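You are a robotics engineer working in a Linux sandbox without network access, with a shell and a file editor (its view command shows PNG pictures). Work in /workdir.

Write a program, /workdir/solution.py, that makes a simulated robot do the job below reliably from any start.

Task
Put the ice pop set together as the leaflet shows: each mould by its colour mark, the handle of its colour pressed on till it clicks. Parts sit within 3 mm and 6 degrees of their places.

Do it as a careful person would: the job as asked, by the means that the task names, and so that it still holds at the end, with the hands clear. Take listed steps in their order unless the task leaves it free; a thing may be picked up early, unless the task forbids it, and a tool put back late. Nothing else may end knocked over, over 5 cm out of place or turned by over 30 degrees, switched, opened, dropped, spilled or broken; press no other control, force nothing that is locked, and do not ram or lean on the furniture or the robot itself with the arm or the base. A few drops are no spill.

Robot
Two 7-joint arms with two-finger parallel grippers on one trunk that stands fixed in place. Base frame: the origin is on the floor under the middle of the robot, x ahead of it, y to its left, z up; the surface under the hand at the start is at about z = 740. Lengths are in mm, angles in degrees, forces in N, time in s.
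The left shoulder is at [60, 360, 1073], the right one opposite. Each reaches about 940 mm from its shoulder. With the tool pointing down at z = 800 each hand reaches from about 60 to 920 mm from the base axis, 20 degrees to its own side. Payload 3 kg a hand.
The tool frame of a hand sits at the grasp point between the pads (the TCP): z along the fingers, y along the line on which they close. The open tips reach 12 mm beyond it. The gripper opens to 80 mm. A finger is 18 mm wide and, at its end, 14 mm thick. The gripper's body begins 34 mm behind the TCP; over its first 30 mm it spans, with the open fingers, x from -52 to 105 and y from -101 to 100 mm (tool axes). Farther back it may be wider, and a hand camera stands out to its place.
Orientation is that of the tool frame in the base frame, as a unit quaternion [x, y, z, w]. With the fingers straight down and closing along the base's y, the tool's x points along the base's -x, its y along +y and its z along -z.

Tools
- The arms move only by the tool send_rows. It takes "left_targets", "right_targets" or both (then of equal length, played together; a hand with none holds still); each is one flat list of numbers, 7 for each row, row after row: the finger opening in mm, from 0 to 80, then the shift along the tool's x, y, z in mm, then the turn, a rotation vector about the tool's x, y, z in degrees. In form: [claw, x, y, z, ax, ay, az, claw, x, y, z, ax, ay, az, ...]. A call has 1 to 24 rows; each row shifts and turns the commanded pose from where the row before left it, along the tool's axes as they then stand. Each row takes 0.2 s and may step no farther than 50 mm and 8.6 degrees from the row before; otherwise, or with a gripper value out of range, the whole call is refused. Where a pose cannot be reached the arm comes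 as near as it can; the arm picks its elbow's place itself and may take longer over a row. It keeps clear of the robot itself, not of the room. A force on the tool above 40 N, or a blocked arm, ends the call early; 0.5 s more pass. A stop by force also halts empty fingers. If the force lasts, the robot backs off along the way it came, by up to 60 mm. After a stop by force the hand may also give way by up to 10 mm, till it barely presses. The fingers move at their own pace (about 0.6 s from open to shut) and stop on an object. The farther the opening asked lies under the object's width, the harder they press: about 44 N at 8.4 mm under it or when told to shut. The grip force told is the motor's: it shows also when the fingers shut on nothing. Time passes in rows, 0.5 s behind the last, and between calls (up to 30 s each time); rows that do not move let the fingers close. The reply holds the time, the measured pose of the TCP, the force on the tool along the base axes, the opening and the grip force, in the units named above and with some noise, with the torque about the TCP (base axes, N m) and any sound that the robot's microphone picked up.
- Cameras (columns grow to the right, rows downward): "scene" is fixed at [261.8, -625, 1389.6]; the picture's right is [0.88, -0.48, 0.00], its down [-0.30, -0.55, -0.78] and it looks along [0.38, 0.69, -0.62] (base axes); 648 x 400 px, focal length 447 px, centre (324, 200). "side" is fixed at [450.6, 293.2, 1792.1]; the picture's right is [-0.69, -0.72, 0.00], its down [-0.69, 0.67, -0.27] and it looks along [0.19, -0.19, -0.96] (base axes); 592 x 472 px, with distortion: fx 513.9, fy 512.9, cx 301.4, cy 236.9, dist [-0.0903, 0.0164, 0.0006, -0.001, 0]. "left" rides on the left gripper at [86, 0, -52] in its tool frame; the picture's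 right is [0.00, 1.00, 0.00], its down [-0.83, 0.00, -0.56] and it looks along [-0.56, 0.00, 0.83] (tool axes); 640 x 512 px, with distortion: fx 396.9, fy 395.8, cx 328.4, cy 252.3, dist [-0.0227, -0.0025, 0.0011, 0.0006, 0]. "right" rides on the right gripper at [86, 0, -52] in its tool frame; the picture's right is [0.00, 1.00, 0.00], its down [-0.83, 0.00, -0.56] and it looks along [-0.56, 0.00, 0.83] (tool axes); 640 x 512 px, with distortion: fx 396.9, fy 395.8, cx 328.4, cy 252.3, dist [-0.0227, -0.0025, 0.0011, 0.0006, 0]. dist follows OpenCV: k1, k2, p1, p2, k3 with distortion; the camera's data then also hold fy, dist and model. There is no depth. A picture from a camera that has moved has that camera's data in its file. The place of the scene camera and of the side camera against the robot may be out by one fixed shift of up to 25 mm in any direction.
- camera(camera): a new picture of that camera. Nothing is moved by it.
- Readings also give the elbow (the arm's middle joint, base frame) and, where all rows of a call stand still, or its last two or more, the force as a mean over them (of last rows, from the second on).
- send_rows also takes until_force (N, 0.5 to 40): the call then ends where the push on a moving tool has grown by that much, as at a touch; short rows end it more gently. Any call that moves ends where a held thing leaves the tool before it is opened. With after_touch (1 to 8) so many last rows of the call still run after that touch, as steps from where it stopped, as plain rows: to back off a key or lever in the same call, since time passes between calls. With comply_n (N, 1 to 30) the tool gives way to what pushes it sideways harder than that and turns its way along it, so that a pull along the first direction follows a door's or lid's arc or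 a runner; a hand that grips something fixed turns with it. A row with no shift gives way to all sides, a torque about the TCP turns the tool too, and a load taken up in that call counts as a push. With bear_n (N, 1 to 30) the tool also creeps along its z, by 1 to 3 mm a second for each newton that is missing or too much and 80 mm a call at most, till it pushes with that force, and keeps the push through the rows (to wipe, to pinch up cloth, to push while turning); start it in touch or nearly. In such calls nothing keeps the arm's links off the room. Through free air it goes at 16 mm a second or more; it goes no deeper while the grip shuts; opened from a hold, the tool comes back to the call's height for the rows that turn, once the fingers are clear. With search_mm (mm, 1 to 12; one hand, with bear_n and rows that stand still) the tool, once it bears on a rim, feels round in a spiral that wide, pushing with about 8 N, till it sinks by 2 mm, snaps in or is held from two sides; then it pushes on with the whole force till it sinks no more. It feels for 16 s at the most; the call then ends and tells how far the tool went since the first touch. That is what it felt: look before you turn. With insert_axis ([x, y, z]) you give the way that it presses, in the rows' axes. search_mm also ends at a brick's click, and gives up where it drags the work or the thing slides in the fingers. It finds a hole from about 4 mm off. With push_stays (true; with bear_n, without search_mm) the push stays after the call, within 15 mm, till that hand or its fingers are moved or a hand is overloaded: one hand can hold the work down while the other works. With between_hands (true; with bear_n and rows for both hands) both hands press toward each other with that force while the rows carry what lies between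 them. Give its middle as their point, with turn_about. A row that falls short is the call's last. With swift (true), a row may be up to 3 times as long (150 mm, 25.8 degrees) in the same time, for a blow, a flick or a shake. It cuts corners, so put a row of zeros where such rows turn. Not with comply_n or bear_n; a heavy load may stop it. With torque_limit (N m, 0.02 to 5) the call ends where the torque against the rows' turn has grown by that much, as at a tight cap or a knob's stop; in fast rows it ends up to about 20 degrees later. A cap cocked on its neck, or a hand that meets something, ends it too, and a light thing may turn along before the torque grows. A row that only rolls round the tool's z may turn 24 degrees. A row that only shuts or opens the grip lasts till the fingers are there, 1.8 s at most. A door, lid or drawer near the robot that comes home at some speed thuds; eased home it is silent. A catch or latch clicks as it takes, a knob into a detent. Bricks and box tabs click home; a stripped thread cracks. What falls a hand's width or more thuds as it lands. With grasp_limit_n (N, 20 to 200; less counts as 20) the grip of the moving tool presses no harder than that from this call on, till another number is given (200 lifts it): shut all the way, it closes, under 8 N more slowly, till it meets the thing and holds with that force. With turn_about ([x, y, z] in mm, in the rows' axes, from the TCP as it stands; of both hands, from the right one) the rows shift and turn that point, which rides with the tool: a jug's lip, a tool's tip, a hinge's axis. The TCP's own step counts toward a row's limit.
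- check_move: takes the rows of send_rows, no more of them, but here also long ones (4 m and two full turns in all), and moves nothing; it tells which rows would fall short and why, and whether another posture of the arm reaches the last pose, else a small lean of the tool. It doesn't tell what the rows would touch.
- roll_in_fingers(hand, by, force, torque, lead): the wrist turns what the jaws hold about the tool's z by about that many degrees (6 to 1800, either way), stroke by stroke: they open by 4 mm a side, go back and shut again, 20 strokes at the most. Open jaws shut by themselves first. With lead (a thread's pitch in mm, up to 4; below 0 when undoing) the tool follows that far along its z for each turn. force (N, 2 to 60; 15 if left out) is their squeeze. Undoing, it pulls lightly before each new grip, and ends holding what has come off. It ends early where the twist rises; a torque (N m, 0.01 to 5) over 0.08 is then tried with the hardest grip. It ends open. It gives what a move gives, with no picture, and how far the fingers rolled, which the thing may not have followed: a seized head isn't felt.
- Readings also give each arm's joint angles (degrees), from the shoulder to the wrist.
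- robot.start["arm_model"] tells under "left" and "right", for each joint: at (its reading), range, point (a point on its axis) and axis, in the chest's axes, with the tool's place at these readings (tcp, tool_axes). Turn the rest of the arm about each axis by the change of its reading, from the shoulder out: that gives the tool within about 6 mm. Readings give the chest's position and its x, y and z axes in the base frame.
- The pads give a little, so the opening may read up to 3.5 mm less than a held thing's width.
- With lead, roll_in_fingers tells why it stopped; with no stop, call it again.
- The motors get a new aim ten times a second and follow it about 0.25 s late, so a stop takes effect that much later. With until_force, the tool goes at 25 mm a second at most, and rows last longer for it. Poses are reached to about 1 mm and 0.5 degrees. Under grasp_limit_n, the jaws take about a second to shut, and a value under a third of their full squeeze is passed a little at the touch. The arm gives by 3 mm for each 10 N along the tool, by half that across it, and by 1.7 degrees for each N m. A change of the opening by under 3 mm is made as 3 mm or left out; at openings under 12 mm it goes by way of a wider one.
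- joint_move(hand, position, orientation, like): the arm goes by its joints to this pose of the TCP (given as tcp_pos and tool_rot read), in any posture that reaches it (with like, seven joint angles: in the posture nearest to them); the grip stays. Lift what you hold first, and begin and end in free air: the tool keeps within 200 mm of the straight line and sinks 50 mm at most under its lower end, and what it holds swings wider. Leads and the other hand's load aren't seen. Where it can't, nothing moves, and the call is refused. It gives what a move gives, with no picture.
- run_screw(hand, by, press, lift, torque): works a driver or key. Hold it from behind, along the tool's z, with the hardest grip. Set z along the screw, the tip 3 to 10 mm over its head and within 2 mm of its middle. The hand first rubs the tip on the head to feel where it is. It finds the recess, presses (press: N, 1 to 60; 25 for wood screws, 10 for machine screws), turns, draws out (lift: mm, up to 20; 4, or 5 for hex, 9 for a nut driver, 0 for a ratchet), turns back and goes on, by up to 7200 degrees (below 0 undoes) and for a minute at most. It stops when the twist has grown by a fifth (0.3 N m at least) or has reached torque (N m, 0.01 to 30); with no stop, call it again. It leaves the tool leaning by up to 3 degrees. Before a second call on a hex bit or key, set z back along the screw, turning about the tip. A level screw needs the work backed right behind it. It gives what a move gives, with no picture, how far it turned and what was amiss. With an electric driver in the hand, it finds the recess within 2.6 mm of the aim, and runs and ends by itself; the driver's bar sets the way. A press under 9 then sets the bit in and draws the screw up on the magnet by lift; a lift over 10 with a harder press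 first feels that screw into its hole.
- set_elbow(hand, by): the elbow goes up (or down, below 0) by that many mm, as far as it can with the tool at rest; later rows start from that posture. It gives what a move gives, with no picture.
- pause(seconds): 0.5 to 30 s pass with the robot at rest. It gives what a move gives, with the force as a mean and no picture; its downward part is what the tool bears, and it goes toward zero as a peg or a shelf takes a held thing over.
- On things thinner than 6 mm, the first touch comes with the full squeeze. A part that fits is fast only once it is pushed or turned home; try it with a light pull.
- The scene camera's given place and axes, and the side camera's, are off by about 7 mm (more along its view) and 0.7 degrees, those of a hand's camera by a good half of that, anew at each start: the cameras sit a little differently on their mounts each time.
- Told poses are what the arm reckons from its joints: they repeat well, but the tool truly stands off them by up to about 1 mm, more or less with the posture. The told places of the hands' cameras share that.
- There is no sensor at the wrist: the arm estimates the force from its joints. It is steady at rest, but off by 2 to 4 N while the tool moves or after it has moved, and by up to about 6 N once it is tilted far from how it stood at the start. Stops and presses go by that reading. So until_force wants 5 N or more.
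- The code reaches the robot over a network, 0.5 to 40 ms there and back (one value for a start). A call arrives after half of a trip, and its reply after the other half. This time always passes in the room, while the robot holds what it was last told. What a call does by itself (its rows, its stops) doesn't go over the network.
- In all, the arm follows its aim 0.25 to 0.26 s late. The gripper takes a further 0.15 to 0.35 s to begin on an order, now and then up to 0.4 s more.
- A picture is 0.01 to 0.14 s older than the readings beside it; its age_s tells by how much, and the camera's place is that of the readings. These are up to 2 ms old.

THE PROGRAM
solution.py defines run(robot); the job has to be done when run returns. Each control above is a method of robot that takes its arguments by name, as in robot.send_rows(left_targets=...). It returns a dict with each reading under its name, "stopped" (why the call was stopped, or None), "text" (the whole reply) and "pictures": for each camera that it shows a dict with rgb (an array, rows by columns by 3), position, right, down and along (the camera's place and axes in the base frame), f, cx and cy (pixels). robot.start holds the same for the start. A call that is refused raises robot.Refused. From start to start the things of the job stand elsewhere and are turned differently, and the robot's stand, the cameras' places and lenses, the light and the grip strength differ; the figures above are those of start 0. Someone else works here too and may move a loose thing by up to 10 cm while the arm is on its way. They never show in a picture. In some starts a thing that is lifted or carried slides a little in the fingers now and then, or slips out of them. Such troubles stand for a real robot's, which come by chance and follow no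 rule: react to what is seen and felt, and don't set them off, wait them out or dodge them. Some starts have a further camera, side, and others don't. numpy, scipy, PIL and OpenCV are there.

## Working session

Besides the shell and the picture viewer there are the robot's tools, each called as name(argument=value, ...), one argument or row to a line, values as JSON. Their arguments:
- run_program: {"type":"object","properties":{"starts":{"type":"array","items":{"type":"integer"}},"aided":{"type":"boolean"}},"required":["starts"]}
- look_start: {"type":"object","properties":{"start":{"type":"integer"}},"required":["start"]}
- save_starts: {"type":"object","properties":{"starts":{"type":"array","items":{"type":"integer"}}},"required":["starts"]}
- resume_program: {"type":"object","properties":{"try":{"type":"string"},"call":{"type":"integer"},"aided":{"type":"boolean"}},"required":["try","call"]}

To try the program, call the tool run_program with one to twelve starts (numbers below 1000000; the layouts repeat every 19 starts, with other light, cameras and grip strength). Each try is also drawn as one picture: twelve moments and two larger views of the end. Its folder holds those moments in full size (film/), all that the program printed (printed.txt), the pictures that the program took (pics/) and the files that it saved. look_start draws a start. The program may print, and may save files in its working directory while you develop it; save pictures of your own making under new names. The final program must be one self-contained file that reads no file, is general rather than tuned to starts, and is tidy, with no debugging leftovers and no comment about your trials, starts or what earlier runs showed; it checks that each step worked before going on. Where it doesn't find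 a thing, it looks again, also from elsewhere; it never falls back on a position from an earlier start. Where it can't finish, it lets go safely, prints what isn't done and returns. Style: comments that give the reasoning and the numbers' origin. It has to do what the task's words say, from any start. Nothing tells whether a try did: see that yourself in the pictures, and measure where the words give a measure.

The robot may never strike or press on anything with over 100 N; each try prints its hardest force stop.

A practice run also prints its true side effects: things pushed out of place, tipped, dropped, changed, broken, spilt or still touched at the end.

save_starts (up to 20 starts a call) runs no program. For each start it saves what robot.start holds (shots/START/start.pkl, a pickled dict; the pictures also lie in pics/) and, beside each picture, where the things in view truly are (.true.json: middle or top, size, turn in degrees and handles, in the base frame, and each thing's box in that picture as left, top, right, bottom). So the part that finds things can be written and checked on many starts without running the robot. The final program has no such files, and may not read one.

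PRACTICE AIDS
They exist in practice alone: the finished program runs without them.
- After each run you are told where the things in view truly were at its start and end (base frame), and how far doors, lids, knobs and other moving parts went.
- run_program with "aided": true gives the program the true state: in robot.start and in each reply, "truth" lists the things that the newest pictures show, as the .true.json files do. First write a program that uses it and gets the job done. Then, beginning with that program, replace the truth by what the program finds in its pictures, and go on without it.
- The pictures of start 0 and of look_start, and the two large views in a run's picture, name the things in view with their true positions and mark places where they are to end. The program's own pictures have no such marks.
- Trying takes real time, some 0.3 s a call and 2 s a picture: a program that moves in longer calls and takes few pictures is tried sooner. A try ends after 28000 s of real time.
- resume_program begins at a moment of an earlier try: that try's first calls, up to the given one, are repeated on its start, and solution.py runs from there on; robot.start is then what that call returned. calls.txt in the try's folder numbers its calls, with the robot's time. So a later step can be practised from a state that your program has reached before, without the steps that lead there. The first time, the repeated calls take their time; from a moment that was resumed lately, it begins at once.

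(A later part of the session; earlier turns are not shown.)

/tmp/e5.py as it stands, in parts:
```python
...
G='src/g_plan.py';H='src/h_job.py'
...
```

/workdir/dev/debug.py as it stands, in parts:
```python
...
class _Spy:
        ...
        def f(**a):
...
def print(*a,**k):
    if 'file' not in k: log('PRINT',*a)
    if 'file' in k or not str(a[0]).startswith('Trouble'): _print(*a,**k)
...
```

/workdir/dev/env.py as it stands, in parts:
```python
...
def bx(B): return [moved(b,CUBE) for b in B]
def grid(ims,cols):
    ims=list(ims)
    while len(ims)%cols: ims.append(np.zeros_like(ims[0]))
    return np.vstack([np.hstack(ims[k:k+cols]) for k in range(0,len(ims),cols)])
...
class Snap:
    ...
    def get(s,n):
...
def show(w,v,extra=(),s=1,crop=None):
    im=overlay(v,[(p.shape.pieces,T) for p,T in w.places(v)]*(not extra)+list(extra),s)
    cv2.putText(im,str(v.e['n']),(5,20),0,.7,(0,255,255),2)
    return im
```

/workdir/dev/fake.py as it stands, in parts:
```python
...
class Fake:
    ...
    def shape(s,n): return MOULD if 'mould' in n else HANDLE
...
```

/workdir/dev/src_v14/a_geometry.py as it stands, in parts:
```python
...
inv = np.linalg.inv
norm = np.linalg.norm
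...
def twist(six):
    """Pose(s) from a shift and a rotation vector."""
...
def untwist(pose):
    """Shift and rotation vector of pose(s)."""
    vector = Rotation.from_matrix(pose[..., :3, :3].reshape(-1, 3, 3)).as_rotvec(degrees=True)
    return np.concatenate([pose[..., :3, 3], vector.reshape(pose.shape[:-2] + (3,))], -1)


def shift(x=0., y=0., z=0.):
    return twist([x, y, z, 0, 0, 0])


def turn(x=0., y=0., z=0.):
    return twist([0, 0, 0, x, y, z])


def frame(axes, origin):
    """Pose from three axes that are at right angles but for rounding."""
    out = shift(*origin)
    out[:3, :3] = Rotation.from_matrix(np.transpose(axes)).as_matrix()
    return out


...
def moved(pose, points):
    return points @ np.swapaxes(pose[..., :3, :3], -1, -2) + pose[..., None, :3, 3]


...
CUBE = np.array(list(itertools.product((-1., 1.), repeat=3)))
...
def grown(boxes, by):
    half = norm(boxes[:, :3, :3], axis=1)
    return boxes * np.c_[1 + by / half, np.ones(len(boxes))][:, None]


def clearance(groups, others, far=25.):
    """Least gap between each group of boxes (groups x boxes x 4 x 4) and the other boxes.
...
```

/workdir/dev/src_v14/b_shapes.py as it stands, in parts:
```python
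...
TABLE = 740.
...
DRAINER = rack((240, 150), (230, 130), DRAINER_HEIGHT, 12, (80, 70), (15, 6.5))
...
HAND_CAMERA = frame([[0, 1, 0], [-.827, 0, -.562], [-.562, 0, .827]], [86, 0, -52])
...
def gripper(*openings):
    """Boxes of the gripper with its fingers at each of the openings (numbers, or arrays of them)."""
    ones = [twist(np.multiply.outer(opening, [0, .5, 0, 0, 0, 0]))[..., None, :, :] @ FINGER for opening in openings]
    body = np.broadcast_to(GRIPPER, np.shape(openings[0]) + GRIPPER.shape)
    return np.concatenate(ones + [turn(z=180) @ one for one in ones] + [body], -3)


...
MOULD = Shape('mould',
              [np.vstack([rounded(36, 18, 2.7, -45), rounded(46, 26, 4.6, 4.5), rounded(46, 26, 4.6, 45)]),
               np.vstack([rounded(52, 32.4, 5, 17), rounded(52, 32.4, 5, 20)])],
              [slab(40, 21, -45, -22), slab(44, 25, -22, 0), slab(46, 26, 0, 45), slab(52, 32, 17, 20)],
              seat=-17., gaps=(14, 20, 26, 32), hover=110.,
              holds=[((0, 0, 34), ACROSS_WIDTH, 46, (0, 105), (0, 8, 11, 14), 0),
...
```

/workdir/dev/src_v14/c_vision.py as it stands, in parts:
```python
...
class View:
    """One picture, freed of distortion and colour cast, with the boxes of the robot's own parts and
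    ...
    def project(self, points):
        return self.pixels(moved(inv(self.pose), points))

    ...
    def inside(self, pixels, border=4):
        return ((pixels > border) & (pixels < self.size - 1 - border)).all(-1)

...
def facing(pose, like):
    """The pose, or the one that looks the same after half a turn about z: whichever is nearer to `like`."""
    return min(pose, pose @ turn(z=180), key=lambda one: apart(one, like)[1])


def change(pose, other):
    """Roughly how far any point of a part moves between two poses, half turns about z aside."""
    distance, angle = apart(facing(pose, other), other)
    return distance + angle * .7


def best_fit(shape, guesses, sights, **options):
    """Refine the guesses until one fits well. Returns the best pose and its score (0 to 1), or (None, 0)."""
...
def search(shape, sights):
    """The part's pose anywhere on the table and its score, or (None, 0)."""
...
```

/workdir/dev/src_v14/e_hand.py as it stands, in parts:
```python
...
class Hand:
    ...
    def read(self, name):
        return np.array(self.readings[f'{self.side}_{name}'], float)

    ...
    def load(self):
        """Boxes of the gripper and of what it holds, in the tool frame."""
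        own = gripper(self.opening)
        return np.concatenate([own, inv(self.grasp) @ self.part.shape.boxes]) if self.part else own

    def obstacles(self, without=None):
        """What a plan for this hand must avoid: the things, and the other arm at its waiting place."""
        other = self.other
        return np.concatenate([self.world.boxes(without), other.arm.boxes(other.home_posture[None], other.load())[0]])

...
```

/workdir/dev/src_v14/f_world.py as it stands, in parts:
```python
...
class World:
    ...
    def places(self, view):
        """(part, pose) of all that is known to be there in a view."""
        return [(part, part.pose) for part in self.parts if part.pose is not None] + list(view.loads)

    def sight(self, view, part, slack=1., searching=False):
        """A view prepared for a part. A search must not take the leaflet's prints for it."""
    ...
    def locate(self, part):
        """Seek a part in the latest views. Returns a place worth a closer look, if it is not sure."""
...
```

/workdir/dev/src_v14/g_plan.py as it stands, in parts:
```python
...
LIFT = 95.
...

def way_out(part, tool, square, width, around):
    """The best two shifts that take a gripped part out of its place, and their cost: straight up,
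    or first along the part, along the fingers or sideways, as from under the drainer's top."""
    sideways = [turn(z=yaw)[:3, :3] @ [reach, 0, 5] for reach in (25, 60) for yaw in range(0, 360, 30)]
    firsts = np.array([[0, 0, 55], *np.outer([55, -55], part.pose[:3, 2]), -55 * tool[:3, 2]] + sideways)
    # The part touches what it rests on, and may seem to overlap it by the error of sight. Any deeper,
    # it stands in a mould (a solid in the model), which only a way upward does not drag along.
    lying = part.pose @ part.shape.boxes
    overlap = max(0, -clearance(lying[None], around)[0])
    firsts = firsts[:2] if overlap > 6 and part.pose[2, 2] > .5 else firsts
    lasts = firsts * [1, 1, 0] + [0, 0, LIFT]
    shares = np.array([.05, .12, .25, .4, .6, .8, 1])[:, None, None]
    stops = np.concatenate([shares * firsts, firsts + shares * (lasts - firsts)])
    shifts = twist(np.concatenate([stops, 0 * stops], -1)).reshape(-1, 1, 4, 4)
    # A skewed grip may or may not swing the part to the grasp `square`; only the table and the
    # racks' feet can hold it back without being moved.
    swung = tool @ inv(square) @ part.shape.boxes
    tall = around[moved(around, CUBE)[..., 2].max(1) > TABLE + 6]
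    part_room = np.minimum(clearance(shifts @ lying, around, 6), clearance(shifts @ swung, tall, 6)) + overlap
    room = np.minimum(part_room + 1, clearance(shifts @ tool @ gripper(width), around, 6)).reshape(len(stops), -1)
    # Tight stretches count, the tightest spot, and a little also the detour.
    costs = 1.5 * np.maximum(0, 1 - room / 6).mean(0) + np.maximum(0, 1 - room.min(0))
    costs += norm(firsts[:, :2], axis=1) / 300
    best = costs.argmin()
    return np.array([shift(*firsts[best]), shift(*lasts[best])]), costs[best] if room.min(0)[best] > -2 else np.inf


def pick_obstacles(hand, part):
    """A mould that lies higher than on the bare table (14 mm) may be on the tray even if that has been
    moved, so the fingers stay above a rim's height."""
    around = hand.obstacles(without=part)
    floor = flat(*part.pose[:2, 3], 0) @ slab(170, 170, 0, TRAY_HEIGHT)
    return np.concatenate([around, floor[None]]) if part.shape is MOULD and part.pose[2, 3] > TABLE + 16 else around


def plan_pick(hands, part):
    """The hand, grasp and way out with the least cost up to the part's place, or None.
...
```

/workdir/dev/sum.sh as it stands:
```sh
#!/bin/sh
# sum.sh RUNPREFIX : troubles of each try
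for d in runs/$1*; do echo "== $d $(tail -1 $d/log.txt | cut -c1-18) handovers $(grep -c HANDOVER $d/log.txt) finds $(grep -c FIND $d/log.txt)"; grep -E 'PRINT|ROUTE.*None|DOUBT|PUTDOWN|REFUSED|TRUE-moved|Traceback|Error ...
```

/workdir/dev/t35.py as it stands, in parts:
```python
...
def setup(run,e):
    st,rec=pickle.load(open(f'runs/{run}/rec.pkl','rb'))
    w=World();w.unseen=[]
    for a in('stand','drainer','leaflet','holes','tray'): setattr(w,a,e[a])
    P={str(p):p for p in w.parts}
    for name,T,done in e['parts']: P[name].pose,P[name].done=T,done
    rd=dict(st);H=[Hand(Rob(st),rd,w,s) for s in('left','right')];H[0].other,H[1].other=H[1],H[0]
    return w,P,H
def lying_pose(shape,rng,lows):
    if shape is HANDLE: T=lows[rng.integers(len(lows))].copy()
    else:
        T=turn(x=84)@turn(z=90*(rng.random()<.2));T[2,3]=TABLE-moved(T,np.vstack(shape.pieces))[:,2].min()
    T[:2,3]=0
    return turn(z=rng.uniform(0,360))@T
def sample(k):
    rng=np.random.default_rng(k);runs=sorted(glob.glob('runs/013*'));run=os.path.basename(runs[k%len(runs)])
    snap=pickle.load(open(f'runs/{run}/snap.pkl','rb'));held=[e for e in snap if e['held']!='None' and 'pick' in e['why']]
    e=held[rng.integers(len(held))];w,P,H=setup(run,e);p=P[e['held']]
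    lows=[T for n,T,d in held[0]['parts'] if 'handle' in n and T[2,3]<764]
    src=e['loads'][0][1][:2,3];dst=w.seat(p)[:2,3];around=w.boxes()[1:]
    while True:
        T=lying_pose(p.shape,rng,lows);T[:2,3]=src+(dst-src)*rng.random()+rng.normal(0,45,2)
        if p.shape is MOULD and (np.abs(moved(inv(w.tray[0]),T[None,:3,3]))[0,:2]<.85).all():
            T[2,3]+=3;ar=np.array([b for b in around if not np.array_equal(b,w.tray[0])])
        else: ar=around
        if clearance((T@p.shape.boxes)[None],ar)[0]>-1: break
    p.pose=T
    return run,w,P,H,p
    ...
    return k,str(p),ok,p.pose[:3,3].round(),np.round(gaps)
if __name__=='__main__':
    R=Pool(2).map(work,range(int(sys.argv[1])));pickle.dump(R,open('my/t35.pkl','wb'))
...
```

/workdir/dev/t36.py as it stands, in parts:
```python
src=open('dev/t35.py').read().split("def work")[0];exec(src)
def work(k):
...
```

```bash
cd /workdir; sh dev/sum.sh 022 8; grep -nE "PICK|way out|grip|stopped|rest .*handle|held|drainer" runs/022_start1010/log.txt | grep -A200 "PICK yellow handle" | cut -c1-170 | head -70
```

```text
== runs/022_start1006 [ 478  800.5 1235] handovers 2 finds 0
[ 478] PRINT All moulds are in and all handles clicked on.
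== runs/022_start1010 [ 497  843.5 1302] handovers 3 finds 0
[ 497] PRINT All moulds are in and all handles clicked on.
== runs/022_start1022 [ 453  754.1 1221] handovers 1 finds 0
[ 453] PRINT All moulds are in and all handles clicked on.
== runs/022_start1029 [ 498  839.1 1254] handovers 3 finds 0
[ 498] PRINT All moulds are in and all handles clicked on.
== runs/022_start1034 [ 509  830.6 1267] handovers 3 finds 0
[ 220] the green mould has slid in the left hand.
[ 392]       travel off left [  0.7   0.   -2.2  -1.8 -10.3   0.3  10. ] [ 0.5 -0.2  0.   0.2  0.1 -0.2]
[ 509] PRINT All moulds are in and all handles clicked on.
== runs/022_start1057 [ 525  865.7 1308] handovers 4 finds 0
[ 525] PRINT All moulds are in and all handles clicked on.
== runs/022_start1086 [ 496  827.9 1256] handovers 3 finds 0
[ 496] PRINT All moulds are in and all handles clicked on.
== runs/022_start1094 [ 523  850.8 1349] handovers 4 finds 0
[ 523] PRINT All moulds are in and all handles clicked on.
== runs/022_start1097 [ 458  770.8 1201] handovers 1 finds 0
[ 458] PRINT All moulds are in and all handles clicked on.
== runs/022_start1108 [ 545  910.8 1380] handovers 5 finds 2
[  98] the orange mould has slid in the left hand.
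[ 124] the red mould slipped out of the left hand.
[ 135]       travel off left [-1.2 -0.   2.8  0.3  8.1  0.2 -7. ] [ 0.1  0.5 -0.1 -0.1  0.1 -0.1]
[ 342] the red handle slipped out of the right hand.
[ 545] PRINT All moulds are in and all handles clicked on.
== runs/022_start159 [ 539  904.2 1341] handovers 4 finds 0
[ 539] PRINT All moulds are in and all handles clicked on.
== runs/022_start163 [ 528  872.3 1312] handovers 4 finds 0
[ 528] PRINT All moulds are in and all handles clicked on.
168:[ 227  389.3  751] PICK yellow handle right w8 p[ 0.  0. 37.] lean0 skew 0
171:[ 236  416.4  767]    way out [ 0.  0. 55.] cost 0.6
172:[ 238  420.7  771]    grip True opening 8.4 of 8 force 43.4 at [ 0.  -0.2  0.6 -0.2  0.2  0. ] F [-0.8  2.1  0.4]
175:[ 241  424.8  777]    held right 
184:[ 252  445.2  812]    .. send_rows ['right_targets'] stopped: stopped in row 11 (right hand): the force on the tool changed by as much as [] [-1.5, -2.9, -2.2] [-0.2,
186:[ 254  449.7  819]    .. send_rows ['right_targets'] stopped: stopped in row 13 (right hand): the force on the tool changed by as much as ['heard: snap'] [-0.1, -2.9,
191:[ 261  457.5  828]    rest yellow handle [586.6  82.2 830.1] done  off seat [-1.   0.5  0.3  0.5  1.  -0.1]
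192:[ 261  457.5  834] PICK orange handle right w8 p[ 0.  0. 37.] lean0 skew 0
195:[ 268  472.6  845]    way out [ 0.  0. 55.] cost 0.6
196:[ 270  476.6  849]    grip True opening 8.4 of 8 force 43.0 at [ 0.1 -0.1 -0.5  0.1 -0.2  0.1] F [-1.   1.   1.5]
199:[ 273  480.7  855]    held right 
208:[ 284  500.2  882]    .. send_rows ['right_targets'] stopped: stopped in row 10 (right hand): the force on the tool changed by as much as [] [-0.7, -2.5, 0.8] [-1.6, 
210:[ 286  504.6  890]    .. send_rows ['right_targets'] stopped: stopped in row 13 (right hand): the force on the tool changed by as much as ['heard: snap'] [0.3, -2.5, 
215:[ 293  512.2  900]    rest orange handle [656.6  64.3 830.4] done  off seat [-0.5 -0.2  0.8  0.5  0.7  0.3]
216:[ 293  512.2  909] PICK red handle right w12 p[ -0.  -5. -43.] lean120 skew 8
219:[ 302  526.0  919]    way out [ -9.2 -12.1  52.9] cost 0.1
220:[ 304  530.2  922]    grip True opening 10.8 of 12 force 43.0 at [ 0.5 -0.2 -0.9  0.4 -0.  -0.1] F [-0.5 -0.4  1.1]
223:[ 307  534.3  927]    held right 
230:[ 319  553.4  951]    grip True opening 8.4 of 8 force 42.9 at [ 0.1 -0.1 -0.1 -0.1  0.2 -0.2] F [ 0.1 -2.3 -2.6]
233:[ 322  556.0  956]    held left 
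242:[ 338  583.9  991]    .. send_rows ['left_targets'] stopped: stopped in row 11 (left hand): the force on the tool changed by as much as  [] [-3.9, -3.3, -1.3] [-0.9, 
244:[ 340  588.7  999]    .. send_rows ['left_targets'] stopped: stopped in row 15 (left hand): the force on the tool changed by as much as  ['heard: snap'] [-2.9, -2.0, 
249:[ 347  596.7 1009]    rest red handle [725.7  48.3 830.1] done  off seat [ 0.8 -0.   0.7  0.2  0.2 -0.3]
250:[ 347  596.7 1014] PICK purple handle right w12 p[  0.   0. -27.] lean120 skew 0
253:[ 355  610.7 1023]    way out [-21.7 -12.5   5. ] cost 0.2
254:[ 357  615.0 1025]    grip True opening 11.1 of 12 force 43.5 at [ 0.5 -0.4 -0.7  0.1 -0.1 -0.2] F [-1.  1.  1.]
257:[ 360  619.3 1031]    held right 
264:[ 372  639.6 1065]    grip True opening 8.4 of 8 force 42.7 at [-0.3 -0.4 -0.  -0.2 -0.2 -0.3] F [-0.4 -3.5 -3.1]
267:[ 375  642.3 1070]    held left 
276:[ 390  671.9 1101]    .. send_rows ['left_targets'] stopped: stopped in row 11 (left hand): the force on the tool changed by as much as  [] [-2.8, -2.8, -0.4] [-0.4, 
278:[ 392  676.3 1108]    .. send_rows ['left_targets'] stopped: stopped in row 13 (left hand): the force on the tool changed by as much as  ['heard: snap'] [-2.9, -1.9, 
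283:[ 399  684.4 1117]    rest purple handle [600.8 138.9 829.9] done  off seat [-0.8  0.5  0.3  0.3  0.2 -0.1]
284:[ 399  684.4 1124] PICK blue handle right w8 p[ 0.  0. 37.] lean0 skew 0
287:[ 405  698.2 1133]    way out [ 0.  0. 55.] cost 0.6
288:[ 407  702.4 1136]    grip True opening 8.4 of 8 force 42.6 at [ 0.5  0.1 -0.1  0.   0.2 -0. ] F [-1.   1.9  1.8]
291:[ 410  706.3 1141]    held right 
300:[ 422  728.0 1173]    .. send_rows ['right_targets'] stopped: stopped in row 13 (right hand): the force on the tool changed by as much as [] [0.2, -4.2, -1.2] [-1.1, 
302:[ 424  733.0 1182]    .. send_rows ['right_targets'] stopped: stopped in row 15 (right hand): the force on the tool changed by as much as ['heard: snap'] [0.7, -4.4, 
307:[ 431  741.2 1192]    rest blue handle [671.1 120.2 829.9] done  off seat [-0.9  0.   0.4  0.2  0.7 -0.4]
308:[ 431  741.2 1196] PICK green handle right w12 p[  0.   6. -14.] lean90 skew 16
311:[ 440  755.2 1206]    way out [-21.1   4.5  50.6] cost 0.2
312:[ 442  759.2 1208]    grip True opening 10.8 of 12 force 43.0 at [ 0.1 -0.4 -0.8 -0.  -0.   0.2] F [-1.4  0.   2.4]
315:[ 445  763.3 1212]    held right 
322:[ 457  784.3 1236]    grip True opening 8.4 of 8 force 42.7 at [-0.  -0.5 -0.4 -0.1  0.1 -0.1] F [ 0.9 -0.5  0.7]
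325:[ 460  787.0 1240]    held left 
334:[ 477  817.1 1277]    .. send_rows ['left_targets'] stopped: stopped in row 12 (left hand): the force on the tool changed by as much as  [] [-2.5, -0.3, 0.8] [0.3, 0.
336:[ 479  821.9 1284]    .. send_rows ['left_targets'] stopped: stopped in row 14 (left hand): the force on the tool changed by as much as  ['heard: snap'] [-1.1, -1.6, 
341:[ 486  829.6 1292]    rest green handle [740.4 103.5 830. ] done  off seat [0.4 0.9 0.6 0.1 0.7 0.1]
```

```bash
cd /workdir && sed -n 308,316p runs/022_start1010/log.txt | cut -c1-170; cat dev/s1.py; cat dev/calls.py; python dev/calls.py 022_start1010 right 438 446; ls runs/022_start1010/film
```

```text
[ 431  741.2 1196] PICK green handle right w12 p[  0.   6. -14.] lean90 skew 16
[ 440  755.2 1206]       photo right
[ 440  755.2 1206]       fit handle views 1 score 0.92 moved 2.4
[ 440  755.2 1206]    way out [-21.1   4.5  50.6] cost 0.2
[ 442  759.2 1208]    grip True opening 10.8 of 12 force 43.0 at [ 0.1 -0.4 -0.8 -0.  -0.   0.2] F [-1.4  0.   2.4]
[ 445  763.3 1212]       photo right
[ 445  763.3 1212]       fit handle views 1 score 0.95 moved 0.2
[ 445  763.3 1212]    held right 
[ 445  763.3 1216] HANDOVER green handle to left w8 p[ 0.  0. 37.] lean0 at [ 460. -130.  860.]
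exec(open('dev/env.py').read())
S=Snap(sys.argv[1]);ims=[]
for n in map(int,sys.argv[2:]):
    n=min(S.by,key=lambda m:abs(m-n))
    w,v,P=S.get(n);ims.append(show(w,v))
cv2.imwrite('my/s1.png',grid(ims,2 if len(ims)<5 else 3))
import pickle,sys
s,rec=pickle.load(open(f'/workdir/runs/{sys.argv[1]}/rec.pkl','rb'));h=sys.argv[2]
for k in range(int(sys.argv[3]),int(sys.argv[4])+1):
    n,o=rec[k-1]
    if isinstance(o,str) or n=='camera': print(k,n,o if isinstance(o,str) else '');continue
    print(k,n,o['clock'],o[h+'_tcp_pos'],'w',o[h+'_gripper_width'],'g',o[h+'_finger_force'],'F',o[h+'_contact_force'],(o['stopped'] or '')[:70],[l for l in o['text'].splitlines() if 'heard' in l])
438 joint_move 754.4 [569.8, -232.5, 819.3] w 30.0 g 0.0 F [-1.1, 0.9, 1.2]  []
439 send_rows 755.2 [569.6, -232.7, 819.1] w 30.0 g 0.1 F [-1.1, 0.8, 1.3]  []
440 camera 
441 send_rows 758.1 [587.2, -237.0, 768.2] w 30.0 g 0.0 F [-2.0, 0.4, 2.3]  []
442 send_rows 759.2 [587.3, -236.9, 768.6] w 10.8 g 43.0 F [-1.4, 0.0, 2.4]  []
443 send_rows 761.4 [565.9, -232.9, 818.3] w 10.8 g 43.0 F [-0.3, 0.8, -1.7]  []
444 send_rows 763.3 [565.9, -232.7, 863.5] w 10.8 g 42.8 F [-1.4, 0.7, -0.3]  []
445 camera 
446 joint_move 768.5 [497.6, -287.0, 801.2] w 10.8 g 42.8 F [-0.6, 1.7, 0.7]  []
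00_0s.png
01_30s.png
02_55s.png
03_126s.png
04_163s.png
05_205s.png
06_260s.png
07_326s.png
08_406s.png
09_558s.png
10_693s.png
11_844s.png
```

```bash
cd /workdir && cat > dev/t45.py <<'E'
exec(open('dev/env.py').read())
S=Snap(sys.argv[1]);ims=[]
for n in map(int,sys.argv[2:]):
    n=min(S.by,key=lambda m:abs(m-n))
    w,v,P=S.get(n);ims.append(cv2.resize(show(w,v,[(p.shape.pieces,T) for p,T in w.places(v)]+[(bx(DRAINER[[0,3,5]]),w.drainer)]),None,fx=.66,fy=.66))
cv2.imwrite('my/s1.png',grid(ims,3))
E
OMP_NUM_THREADS=1 python dev/t45.py 022_start1010 355 360 405 410 440 445
```

```text
(no output)
```

View /workdir/my/s1.png

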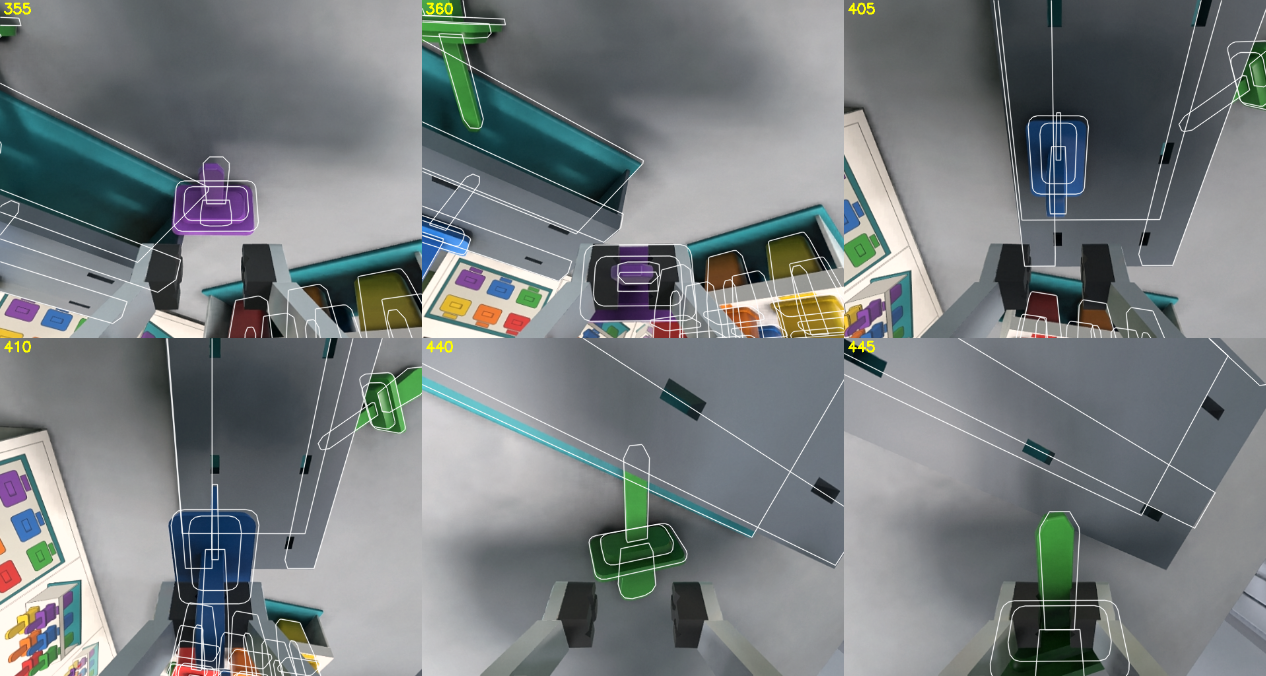

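```bash
cd /workdir && for r in 022_start1086 022_start1029; do grep -A4 "PICK green handle" runs/$r/log.txt | cut -c1-150; done; cat > dev/t46.py <<'E'
exec(open('dev/env.py').read())
run='022_start1010';S=Snap(run);w,v,P=S.get(440);p=P['green handle'];w2,v2,_=S.get(445)
st,rec=pickle.load(open(f'runs/{run}/rec.pkl','rb'))
def tool(k): o=rec[k-1][1];return frame(Rotation.from_quat(o['right_tool_rot']).as_matrix().T,o['right_tcp_pos'])
pose,sc=best_fit(p.shape,[p.pose],[w.sight(v,p,slack=.5)],reach=14,spread=(2,2,1.5,2,2,2),pivot=shift(*p.pose[:3,3]))
held=inv(tool(444))@v2.loads[0][1]
D=w.drainer@DRAINER;toD=inv(w.drainer)
print('tool axes',tool(442)[:3,:3].round(2).tolist())
print('tip lying (drainer frame)',moved(toD@pose,np.array([[0,0,-53.]])),'swung',moved(toD@tool(442)@held,np.array([[0,0,-53.]])))
d=tool(443)[:3,3]-tool(442)[:3,3]
for s in np.linspace(0,1,11):
    T=shift(*d*s);G=T@tool(442)@gripper(11.)
    print('%.1f'%s,'lying %.1f'%clearance((T@pose@p.shape.boxes)[None],D[1:])[0],'swung %.1f'%clearance((T@tool(442)@held@p.shape.boxes)[None],D[1:])[0],'gripper',clearance(G[:,None],D[1:]).round(0))
for k in(441,442,443,444): print(rec[k-1][1]['text'][:0],rec[k-1][1]['right_contact_force'],rec[k-1][1]['right_wrist_torque'],rec[k-1][1]['right_joint angles'])
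E
OMP_NUM_THREADS=1 python dev/t46.py
```

```text
[ 431  728.0 1157] PICK green handle right w12 p[  0.   6. -14.] lean90 skew 16
[ 440  741.8 1167]       photo right
[ 440  741.8 1167]       fit handle views 1 score 0.92 moved 2.2
[ 440  741.8 1167]    way out [-21.7  12.5   5. ] cost 0.4
[ 442  745.7 1170]    grip True opening 11.0 of 12 force 33.4 at [ 0.9 -0.2 -0.4 -0.   0.2  0.2] F [ 0.2 -0.3 -1.3]
[ 432  739.9 1159] PICK green handle right w12 p[  0.   6. -14.] lean90 skew 8
[ 441  754.1 1168]       photo right
[ 441  754.1 1168]       fit handle views 1 score 0.93 moved 1.7
[ 441  754.1 1168]    way out [-21.7  12.5   5. ] cost 0.4
[ 443  758.1 1170]    grip True opening 11.1 of 12 force 33.6 at [-0.3  0.7  0.2  0.1  0.2  0.2] F [-0.5 -1.   0.3]
tool axes [[0.79, 0.47, 0.38], [0.54, -0.84, -0.08], [0.28, 0.27, -0.92]]
tip lying (drainer frame) [[-1.9 58.7 33.4]] swung [[-1.4 59.  34.1]]
0.0 lying 19.1 swung 16.9 gripper [17. 14. 12. 25. 25. 25. 12. 25. 25. 25. 25. 25. 25.]
0.1 lying 14.1 swung 11.9 gripper [17. 14. 14. 25. 25. 25. 18. 25. 25. 25. 25. 25. 25.]
0.2 lying 9.1 swung 6.9 gripper [18. 16. 16. 25. 25. 25. 23. 25. 25. 25. 25. 25. 25.]
0.3 lying 4.2 swung 2.0 gripper [18. 18. 18. 25. 25. 25. 25. 25. 25. 25. 25. 25. 25.]
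0.4 lying -0.8 swung -0.7 gripper [18. 20. 20. 25. 25. 25. 25. 25. 25. 25. 25. 25. 25.]
0.5 lying 0.8 swung 1.4 gripper [18. 22. 25. 25. 25. 25. 25. 25. 25. 25. 25. 25. 25.]
0.6 lying 2.9 swung 3.6 gripper [20. 24. 25. 25. 25. 25. 25. 25. 25. 25. 25. 25. 25.]
0.7 lying 5.0 swung 5.7 gripper [22. 25. 25. 25. 25. 25. 25. 25. 25. 25. 25. 25. 25.]
0.8 lying 7.8 swung 11.0 gripper [24. 25. 25. 25. 25. 25. 25. 25. 25. 25. 25. 25. 25.]
0.9 lying 13.2 swung 16.4 gripper [25. 25. 25. 25. 25. 25. 25. 25. 25. 25. 25. 25. 25.]
1.0 lying 18.6 swung 21.7 gripper [25. 25. 25. 25. 25. 25. 25. 25. 25. 25. 25. 25. 25.]
 [-2.0, 0.4, 2.3] [0.02, -0.09, -0.02] [39.4, 36.4, -30.8, 133.4, -45.7, -9.4, -148.2]
 [-1.4, 0.0, 2.4] [-0.09, -0.06, 0.03] [39.6, 36.4, -30.9, 133.5, -45.7, -9.4, -148.2]
 [-0.3, 0.8, -1.7] [0.01, -0.11, -0.18] [40.7, 24.9, -31.3, 139.8, -48.4, -3.5, -148.8]
 [-1.4, 0.7, -0.3] [-0.12, -0.1, 0.02] [35.0, 15.5, -25.0, 142.0, -45.9, 3.8, -154.4]
```

```bash
cd /workdir && python - <<'E'
s=open('src/g_plan.py').read()
a=s.index('def way_out(');b=s.index('def pick_obstacles')
s=s[:a]+'''def way_out(part, tool, square, width, around):
    """The best two shifts that take a gripped part out of its place, and their cost: straight up,
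    or first along the part, along the fingers or sideways, as from under the drainer's top."""
    sideways = [turn(z=yaw)[:3, :3] @ [reach, 0, 5] for reach in (25, 60) for yaw in range(0, 360, 30)]
    firsts = np.array([[0, 0, 55], *np.outer([55, -55], part.pose[:3, 2]), -55 * tool[:3, 2]] + sideways)
    # The part touches what it rests on, and may seem to overlap it by the error of sight. Any deeper,
    # it stands in a mould (a solid in the model), which only a way upward does not drag along.
    lying = part.pose @ part.shape.boxes
    gaps = clearance(around[:, None], lying)
    overlap = max(0, -gaps.min())
    firsts = firsts[:2] if overlap > 6 and part.pose[2, 2] > .5 else firsts
    lasts = firsts * [1, 1, 0] + [0, 0, LIFT]
    shares = np.linspace(.1, 1, 12)[:, None, None] ** 1.3
    stops = np.concatenate([shares * firsts, firsts + shares * (lasts - firsts)])
    shifts = twist(np.concatenate([stops, 0 * stops], -1)).reshape(-1, 1, 4, 4)
    # A skewed grip may or may not swing the part to the grasp `square`; only the table and the
    # racks' feet can hold it back without being moved.
    swung = tool @ inv(square) @ part.shape.boxes
    tall = moved(around, CUBE)[..., 2].max(1) > TABLE + 6
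    room = clearance(shifts @ tool @ gripper(width), around, 6)
    # What it does not touch yet gets 2 mm more room: the racks are light, and a tip that hooks one lifts it.
    for some, allowance in ((gaps < 4, overlap + 1), (gaps >= 4, -2)):
        for boxes, others in ((lying, around[some]), (swung, around[some & tall])):
            room = np.minimum(room, clearance(shifts @ boxes, others, 8) + allowance)
    room = room.reshape(len(stops), -1)
    # Tight stretches count, the tightest spot, and a little also the detour.
    costs = 1.5 * np.maximum(0, 1 - room / 6).mean(0) + np.maximum(0, 1 - room.min(0))
    costs += norm(firsts[:, :2], axis=1) / 300
    best = costs.argmin()
    return np.array([shift(*firsts[best]), shift(*lasts[best])]), costs[best] if room.min(0)[best] > -3 else np.inf


'''+s[b:]
open('src/g_plan.py','w').write(s)
E
cat > dev/t47.py <<'E'
"""old and new way_out on recorded picks"""
src=open('dev/t35.py').read().split("def lying_pose")[0];exec(src)
o=open('dev/src_v14/g_plan.py').read();NEW=way_out
exec(o[o.index('def way_out('):o.index('def pick_obstacles')]);OLD=way_out
def true_room(p,plan,ways,w):
    tool=p.pose@plan.grasp;around=w.boxes(without=p);ly=p.pose@p.shape.boxes;sw=tool@inv(plan.square)@p.shape.boxes
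    far=around[clearance(around[:,None],ly)>=4];a,b=ways[:,:3,3];s=np.linspace(0,1,30)[:,None]
    st=np.concatenate([s*a,a+s*(b-a)]);T=twist(np.c_[st,0*st])[:,None];tall=far[moved(far,CUBE)[...,2].max(1)>TABLE+6]
    return min(clearance(T@ly,far).min(),clearance(T@sw,tall).min())
def work(run):
    global way_out
    snap=pickle.load(open(f'runs/{run}/snap.pkl','rb'));out=[]
    for e,nx in zip(snap,snap[1:]):
        if e['why']==['pick'] and e['held']=='None' and nx['why']==['pick'] and nx['held']!='None':
            w,P,H=setup(run,e);p=P[nx['held']]
            if p.pose is None or (p.shape is MOULD and p.colour not in('yellow','purple')): continue
            row=[run[-4:],str(p),round(p.pose[2,3])]
            for f in(OLD,NEW):
                way_out=f;t=time.process_time();plan=plan_pick(H,p);t=time.process_time()-t
                if plan is None: row.append(None);continue
                ways,c=f(p,p.pose@plan.grasp,plan.square,plan.width,plan.hand.obstacles(without=p))
                row.append((ways[0,:3,3].round().tolist(),round(float(c),1),round(float(true_room(p,plan,ways,w)),1),round(t)))
            out.append(row)
    return out
if __name__=='__main__':
    R=sum(Pool(2).map(work,[os.path.basename(r) for r in sorted(glob.glob(sys.argv[1]))],1),[]);pickle.dump(R,open('my/t47.pkl','wb'))
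    print(len(R),'picks; none old/new',sum(r[3] is None for r in R),sum(r[4] is None for r in R),'time',np.mean([r[3][3] for r in R if r[3]]),np.mean([r[4][3] for r in R if r[4]]))
    for r in R:
        if r[3] is None or r[4] is None or min(r[3][2],r[4][2])<3.5 or r[4][1]>1.5: print(r)
E
OMP_NUM_THREADS=1 python dev/t47.py 'runs/022_*' > /tmp/t47.txt 2>&1; cat /tmp/t47.txt
```

```text
97 picks; none old/new 0 0 time 4.77319587628866 5.030927835051546
['1006', 'purple handle', 760, ([-52.0, 30.0, 5.0], 0.5, 2.6, 2), ([-60.0, 0.0, 5.0], 0.5, 5.4, 3)]
['1010', 'red handle', 759, ([-9.0, -11.0, 53.0], 0.1, 2.5, 2), ([-9.0, -11.0, 53.0], 0.2, 2.5, 3)]
['1010', 'purple handle', 762, ([-12.0, 0.0, 54.0], 0.2, 2.2, 4), ([-44.0, -27.0, 19.0], 0.3, 15.5, 5)]
['1029', 'purple handle', 763, ([-12.0, -0.0, 54.0], 0.2, 2.5, 4), ([-44.0, -27.0, 19.0], 0.3, 15.6, 5)]
['1086', 'purple handle', 763, ([-11.0, -1.0, 54.0], 0.2, 1.9, 5), ([-44.0, -27.0, 18.0], 0.3, 15.2, 5)]
['1108', 'red handle', 770, ([0.0, 0.0, 55.0], 0.1, 2.3, 4), ([3.0, -8.0, 54.0], 0.2, 3.5, 5)]
['t163', 'green handle', 762, ([-10.0, -5.0, 54.0], 0.1, 3.4, 2), ([-21.0, 4.0, 51.0], 0.2, 5.8, 2)]
```

```bash
cd /workdir && (OMP_NUM_THREADS=1 python dev/t47.py 'runs/013_*' > /tmp/t47b.txt 2>&1; cat /tmp/t47b.txt); python - <<'E'
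import glob,os,cv2,numpy as np
fs=sorted([f for f in glob.glob('/workdir/runs/015_start159/pics/*.png') if not os.path.basename(f).startswith('000')],key=lambda f:int(os.path.basename(f).split('_')[0]))
print([os.path.basename(f)[:-4] for f in fs[:50]])
ims=[]
for f in fs[22:42]:
    im=cv2.resize(cv2.imread(f),None,fx=.4,fy=.4,interpolation=cv2.INTER_AREA);cv2.putText(im,os.path.basename(f)[:-4],(3,15),0,.5,(0,255,255),1);ims.append(im)
cv2.imwrite('/workdir/my/s1.png',np.vstack([np.hstack(ims[k:k+5]) for k in range(0,20,5)]))
E
```

```text
96 picks; none old/new 0 0 time 4.625 4.75
['t136', 'purple handle', 763, ([-12.0, -0.0, 54.0], 0.2, 1.8, 4), ([-44.0, -27.0, 18.0], 0.3, 15.0, 6)]
['t138', 'orange handle', 760, ([-25.0, 0.0, 5.0], 0.5, 1.1, 3), ([-30.0, 52.0, 5.0], 0.5, 5.8, 3)]
['t139', 'red handle', 769, ([0.0, 0.0, 55.0], 0.1, 2.3, 4), ([3.0, -8.0, 54.0], 0.2, 3.7, 5)]
['t140', 'green handle', 762, ([0.0, 0.0, 55.0], 0.1, 2.3, 2), ([-23.0, 14.0, 48.0], 0.1, 13.4, 2)]
['t143', 'purple handle', 760, ([-60.0, 0.0, 5.0], 0.5, 3.3, 3), ([-52.0, -30.0, 5.0], 0.5, 6.4, 4)]
['007_left', '012_left', '018_left', '022_left', '025_left', '033_right', '038_right', '044_right', '048_right', '051_right', '056_right', '060_right', '065_right', '075_left', '081_left', '092_left', '093_right', '100_left', '101_right', '111_left', '117_left', '127_left', '128_right', '135_left', '136_right', '147_left', '152_left', '155_left', '162_left', '166_left', '170_left', '176_left', '181_left', '184_left', '191_left', '196_left', '206_left', '207_right', '214_left', '215_right', '225_left', '230_left', '239_left', '240_right', '247_left', '248_right', '259_left', '264_left', '273_left', '274_right']
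```

View /workdir/my/s1.png

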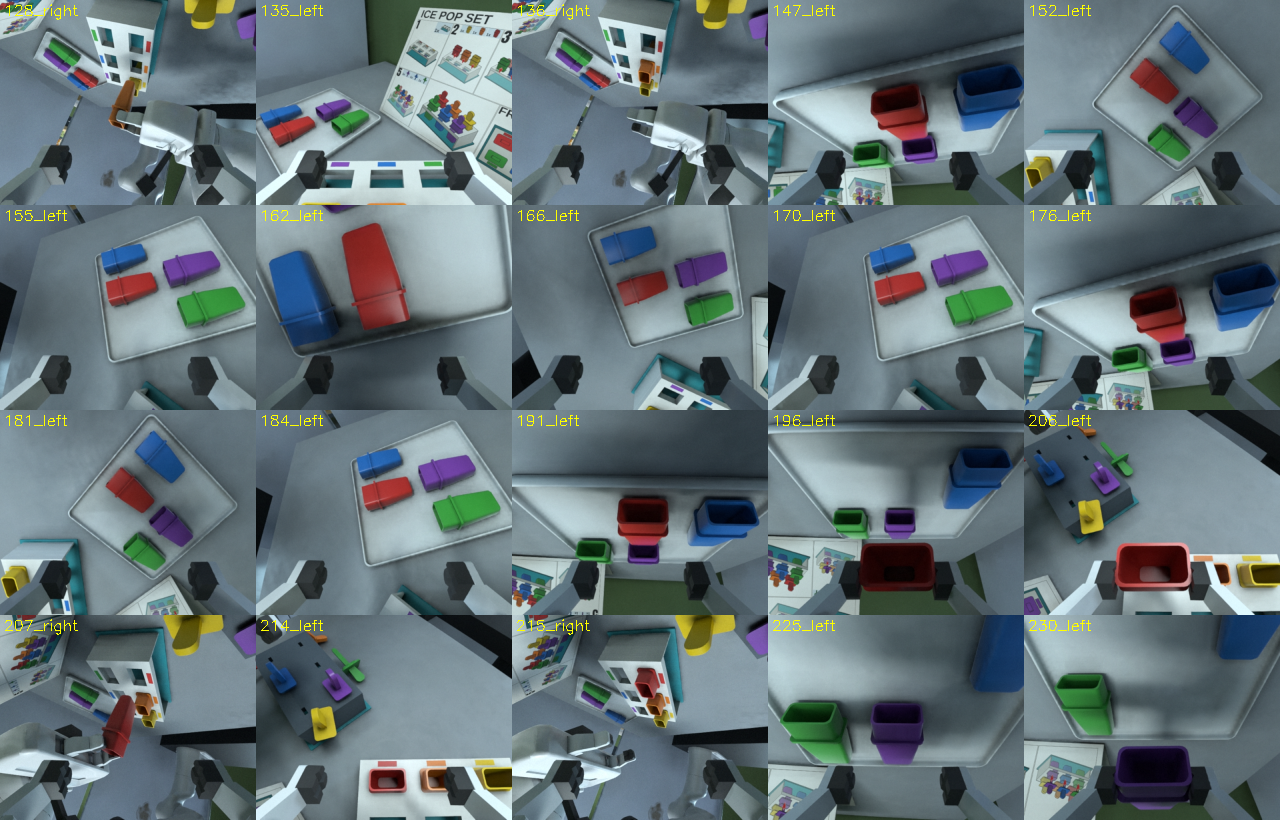

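```bash
cd /workdir && cat > dev/t48.py <<'E'
exec(open('dev/env.py').read())
S=Snap('022_start159');n=[e['n'] for e in S.d if e['why']==['pick'] and e['held']=='None'][2]
w,v0,P=S.get(n);p=P['red mould'];true=p.pose.copy()
def load(name,opening=80.):
    f=f'runs/015_start159/pics/{name}_left.png';q=json.load(open(f[:-3]+'json'));q['rgb']=cv2.imread(f)[...,::-1].copy()
    told=frame([q['right'],q['down'],q['along']],q['position']);v=View(q,v0.camera,told@inv(HAND_CAMERA)@gripper(opening)[:6]);v.e={'n':name};return v
V={k:load(k,58. if k in('147','162','176','191') else 80.) for k in('007','012','018','022','025','147','152','155','162','166','170','176','181','184')}
def rel(T): return untwist(inv(true)@facing(T,true))
for names in (('007','012','018','022','025'),('152','155'),('147','152','155'),('166','170'),('162','166','170'),('181','184'),('176','181','184')):
    sights=[w.sight(V[k],p) for k in names if V[k].inside(V[k].project(true[None,:3,3]))[0]]
    print(names,len(sights))
    T,s=search(MOULD,sights);print('   search',rel(T),'%.2f'%s)
    for roll in(0,-15,15,-25,25):
        T,s=best_fit(MOULD,[true@turn(z=roll)],sights);print('   from roll',roll,rel(T),'%.2f'%s)
E
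OMP_NUM_THREADS=1 python dev/t48.py
```

```text
('007', '012', '018', '022', '025') 3
   search [-0.2  0.5  0.9 -0.5  0.2  6.2] 0.97
   from roll 0 [-0.2  0.4  0.9 -0.5  0.2  5.8] 0.97
   from roll -15 [-0.2  0.3  0.9 -0.4  0.2  5.3] 0.97
   from roll 15 [-0.1  0.4  0.9 -0.5  0.2  6. ] 0.97
   from roll -25 [  0.7   3.1   0.5  -1.6  -0.1 -27.4] 0.90
   from roll 25 [-0.1  0.5  0.9 -0.5  0.2  6.2] 0.97
('152', '155') 2
   search [ 1.4  0.9  1.  -0.6  0.2  1. ] 0.98
   from roll 0 [ 1.4  0.8  1.  -0.6  0.1  0.4] 0.98
   from roll -15 [ 1.4  0.8  1.  -0.6  0.1  0.4] 0.98
   from roll 15 [ 1.4  0.8  1.  -0.6  0.2  0.7] 0.98
   from roll -25 [ 1.4  0.7  1.  -0.6  0.1  0.2] 0.98
   from roll 25 [ 1.4  1.1  1.  -0.6  0.2  1.8] 0.98
('147', '152', '155') 3
   search [ 1.7 -0.3  1.2  0.2  0.1 -0.6] 0.98
   from roll 0 [ 1.7 -0.3  1.2  0.2  0.1 -0.7] 0.98
   from roll -15 [ 1.7 -0.3  1.2  0.2  0.1 -0.7] 0.98
   from roll 15 [ 1.7 -0.3  1.2  0.2  0.1 -0.6] 0.98
   from roll -25 [ 1.7 -0.3  1.2  0.2  0.1 -0.7] 0.98
   from roll 25 [ 1.7 -0.3  1.2  0.2  0.1 -0.6] 0.98
('166', '170') 2
   search [ 1.3  1.3  0.8 -0.5  0.2  3.5] 0.98
   from roll 0 [ 1.3  1.2  0.8 -0.5  0.2  3.2] 0.98
   from roll -15 [ 1.3  1.2  0.8 -0.6  0.2  3.1] 0.97
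   from roll 15 [ 1.3  1.3  0.8 -0.6  0.2  3.4] 0.98
   from roll -25 [ 1.   0.4  0.9 -0.1 -0.2  2.6] 0.91
   from roll 25 [ 1.3  1.3  0.8 -0.6  0.2  3.5] 0.98
('162', '166', '170') 3
   search [ 1.  -0.1  0.6  0.2 -0.2 -2. ] 0.96
   from roll 0 [ 1.  -0.1  0.6  0.2 -0.2 -2. ] 0.96
   from roll -15 [ 1.  -0.1  0.6  0.2 -0.2 -2. ] 0.96
   from roll 15 [ 1.  -0.1  0.6  0.2 -0.2 -1.9] 0.96
   from roll -25 [ 1.  -0.1  0.6  0.2 -0.2 -2. ] 0.95
   from roll 25 [ 1.  -0.1  0.6  0.2 -0.2 -1.9] 0.96
('181', '184') 2
   search [ 1.2  0.2  0.8 -0.4  0.1 -0.6] 0.97
   from roll 0 [ 1.2  0.2  0.8 -0.4  0.1 -0.6] 0.97
   from roll -15 [ 1.3  0.2  0.8 -0.4  0.1 -0.9] 0.97
   from roll 15 [ 1.2  0.3  0.9 -0.4  0.1 -0.1] 0.97
   from roll -25 [ 1.2  0.1  0.8 -0.4  0.1 -1. ] 0.97
   from roll 25 [ 1.4  0.9  0.8 -0.6  0.2  1.9] 0.97
('176', '181', '184') 3
   search [ 1.6 -0.4  1.1  0.2  0.1 -0.7] 0.98
   from roll 0 [ 1.6 -0.5  1.   0.2  0.1 -0.7] 0.98
   from roll -15 [ 1.6 -0.5  1.   0.2  0.1 -0.8] 0.98
   from roll 15 [ 1.6 -0.5  1.   0.2  0.1 -0.7] 0.98
   from roll -25 [ 1.6 -0.5  1.   0.2  0.1 -0.9] 0.98
   from roll 25 [ 1.6 -0.5  1.   0.2  0.1 -0.7] 0.98
```

```bash
cd /workdir && cat > dev/t49.py <<'E'
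exec(open('dev/t48.py').read().split("for names in")[0])
ref={k:q.pose for k,q in P.items()}
left=[P[c+' mould'] for c in('red','purple','blue','green')]
for names,close in ((('007','012','018','022','025'),'147'),(('152','155'),'162'),(('166','170'),'176')):
    w.views=[V[k] for k in names]
    for q in left if close=='147' else [p]:
        if close=='147': q.pose=None
        w.locate(q);print(names,q,untwist(inv(ref[str(q)])@facing(q.pose,ref[str(q)])))
    v=V[close];print(close,'tool in part frame',untwist(inv(true)@v.told@inv(HAND_CAMERA)))
    for q in left:
        s=w.sight(v,q);s.blockers=grown(s.blockers,3);print('   ',q,s.overlap(q.shape,q.pose))
    T,s=best_fit(p.shape,[p.pose],[w.sight(v,p,slack=.5)],reach=14,spread=(2,2,1.5,2,2,2),pivot=shift(*p.pose[:3,3]));print('   close fit',rel(T),'%.2f'%s,change(T,p.pose))
E
OMP_NUM_THREADS=1 python dev/t49.py; grep -E "rest (red|blue) mould|PICK red" runs/022_start159/log.txt | cut -c1-140
```

```text
('007', '012', '018', '022', '025') red mould [-0.2  0.5  0.9 -0.5  0.2  6.2]
('007', '012', '018', '022', '025') purple mould [-0.   0.6  0.7 -0.5  0.1  5.4]
('007', '012', '018', '022', '025') blue mould [-0.4 -0.9  1.   0.  -0.2 -2.3]
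('007', '012', '018', '022', '025') green mould [-0.2  0.1  0.6 -0.  -0.2 -1.1]
147 tool in part frame [ -0.3  63.2  60.6  77.4 -99.1  67. ]
    red mould [3040.3  182.3  133.1]
    purple mould [2223.3   71.    48.7]
    blue mould [3520.1  128.6  129.2]
    green mould [2426.6  260.7  102.9]
   close fit [ 2.3 -0.9  1.3  0.3  0.2 -0.1] 0.98 7.3721430745139624
('152', '155') red mould [ 1.4  0.8  1.  -0.6  0.1  0.5]
162 tool in part frame [  5.   66.5  63.1  97.1  71.1 -46.1]
    red mould [4457.5   43.5    0.3]
    purple mould [76.5 20.1  0. ]
    blue mould [4688.9  232.9   58.4]
    green mould [0. 0. 0.]
   close fit [ 0.9  0.   0.2  0.2 -0.3 -2.1] 0.97 3.1858577208521552
('166', '170') red mould [ 1.3  1.2  0.8 -0.6  0.2  3.3]
176 tool in part frame [   3.8   66.1   63.4   75.2 -101.2   65.7]
    red mould [3071.2  122.1  112.7]
    purple mould [2243.2   65.6   47.8]
    blue mould [3557.7  193.8  110.1]
    green mould [2432.8  243.   100.2]
   close fit [ 2.2 -0.9  1.4  0.4  0.3 -0.3] 0.99 5.0008220584259675
[  53   90.5  258]    rest red mould [579.7 355.4 758.2]   
[  53   90.5  273]    rest blue mould [568.1 435.3 759.1]   
[ 114  210.3  483] PICK red mould left w46 p[ 0. 12. 41.] lean60 skew 0
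[ 146  260.4  543]    rest red mould [675.1  -2.  794.2] done  off seat [-0.6  0.6  1.1 -0.   0.7 -1.5]
[ 208  358.1  657]    rest blue mould [655.7  87.9 793.5] done  off seat [-0.6  0.6  0.1 -0.2  0.5 -0.6]
[ 346  586.6  992] PICK red handle right w12 p[  0.   5. -43.] lean120 skew 8
```

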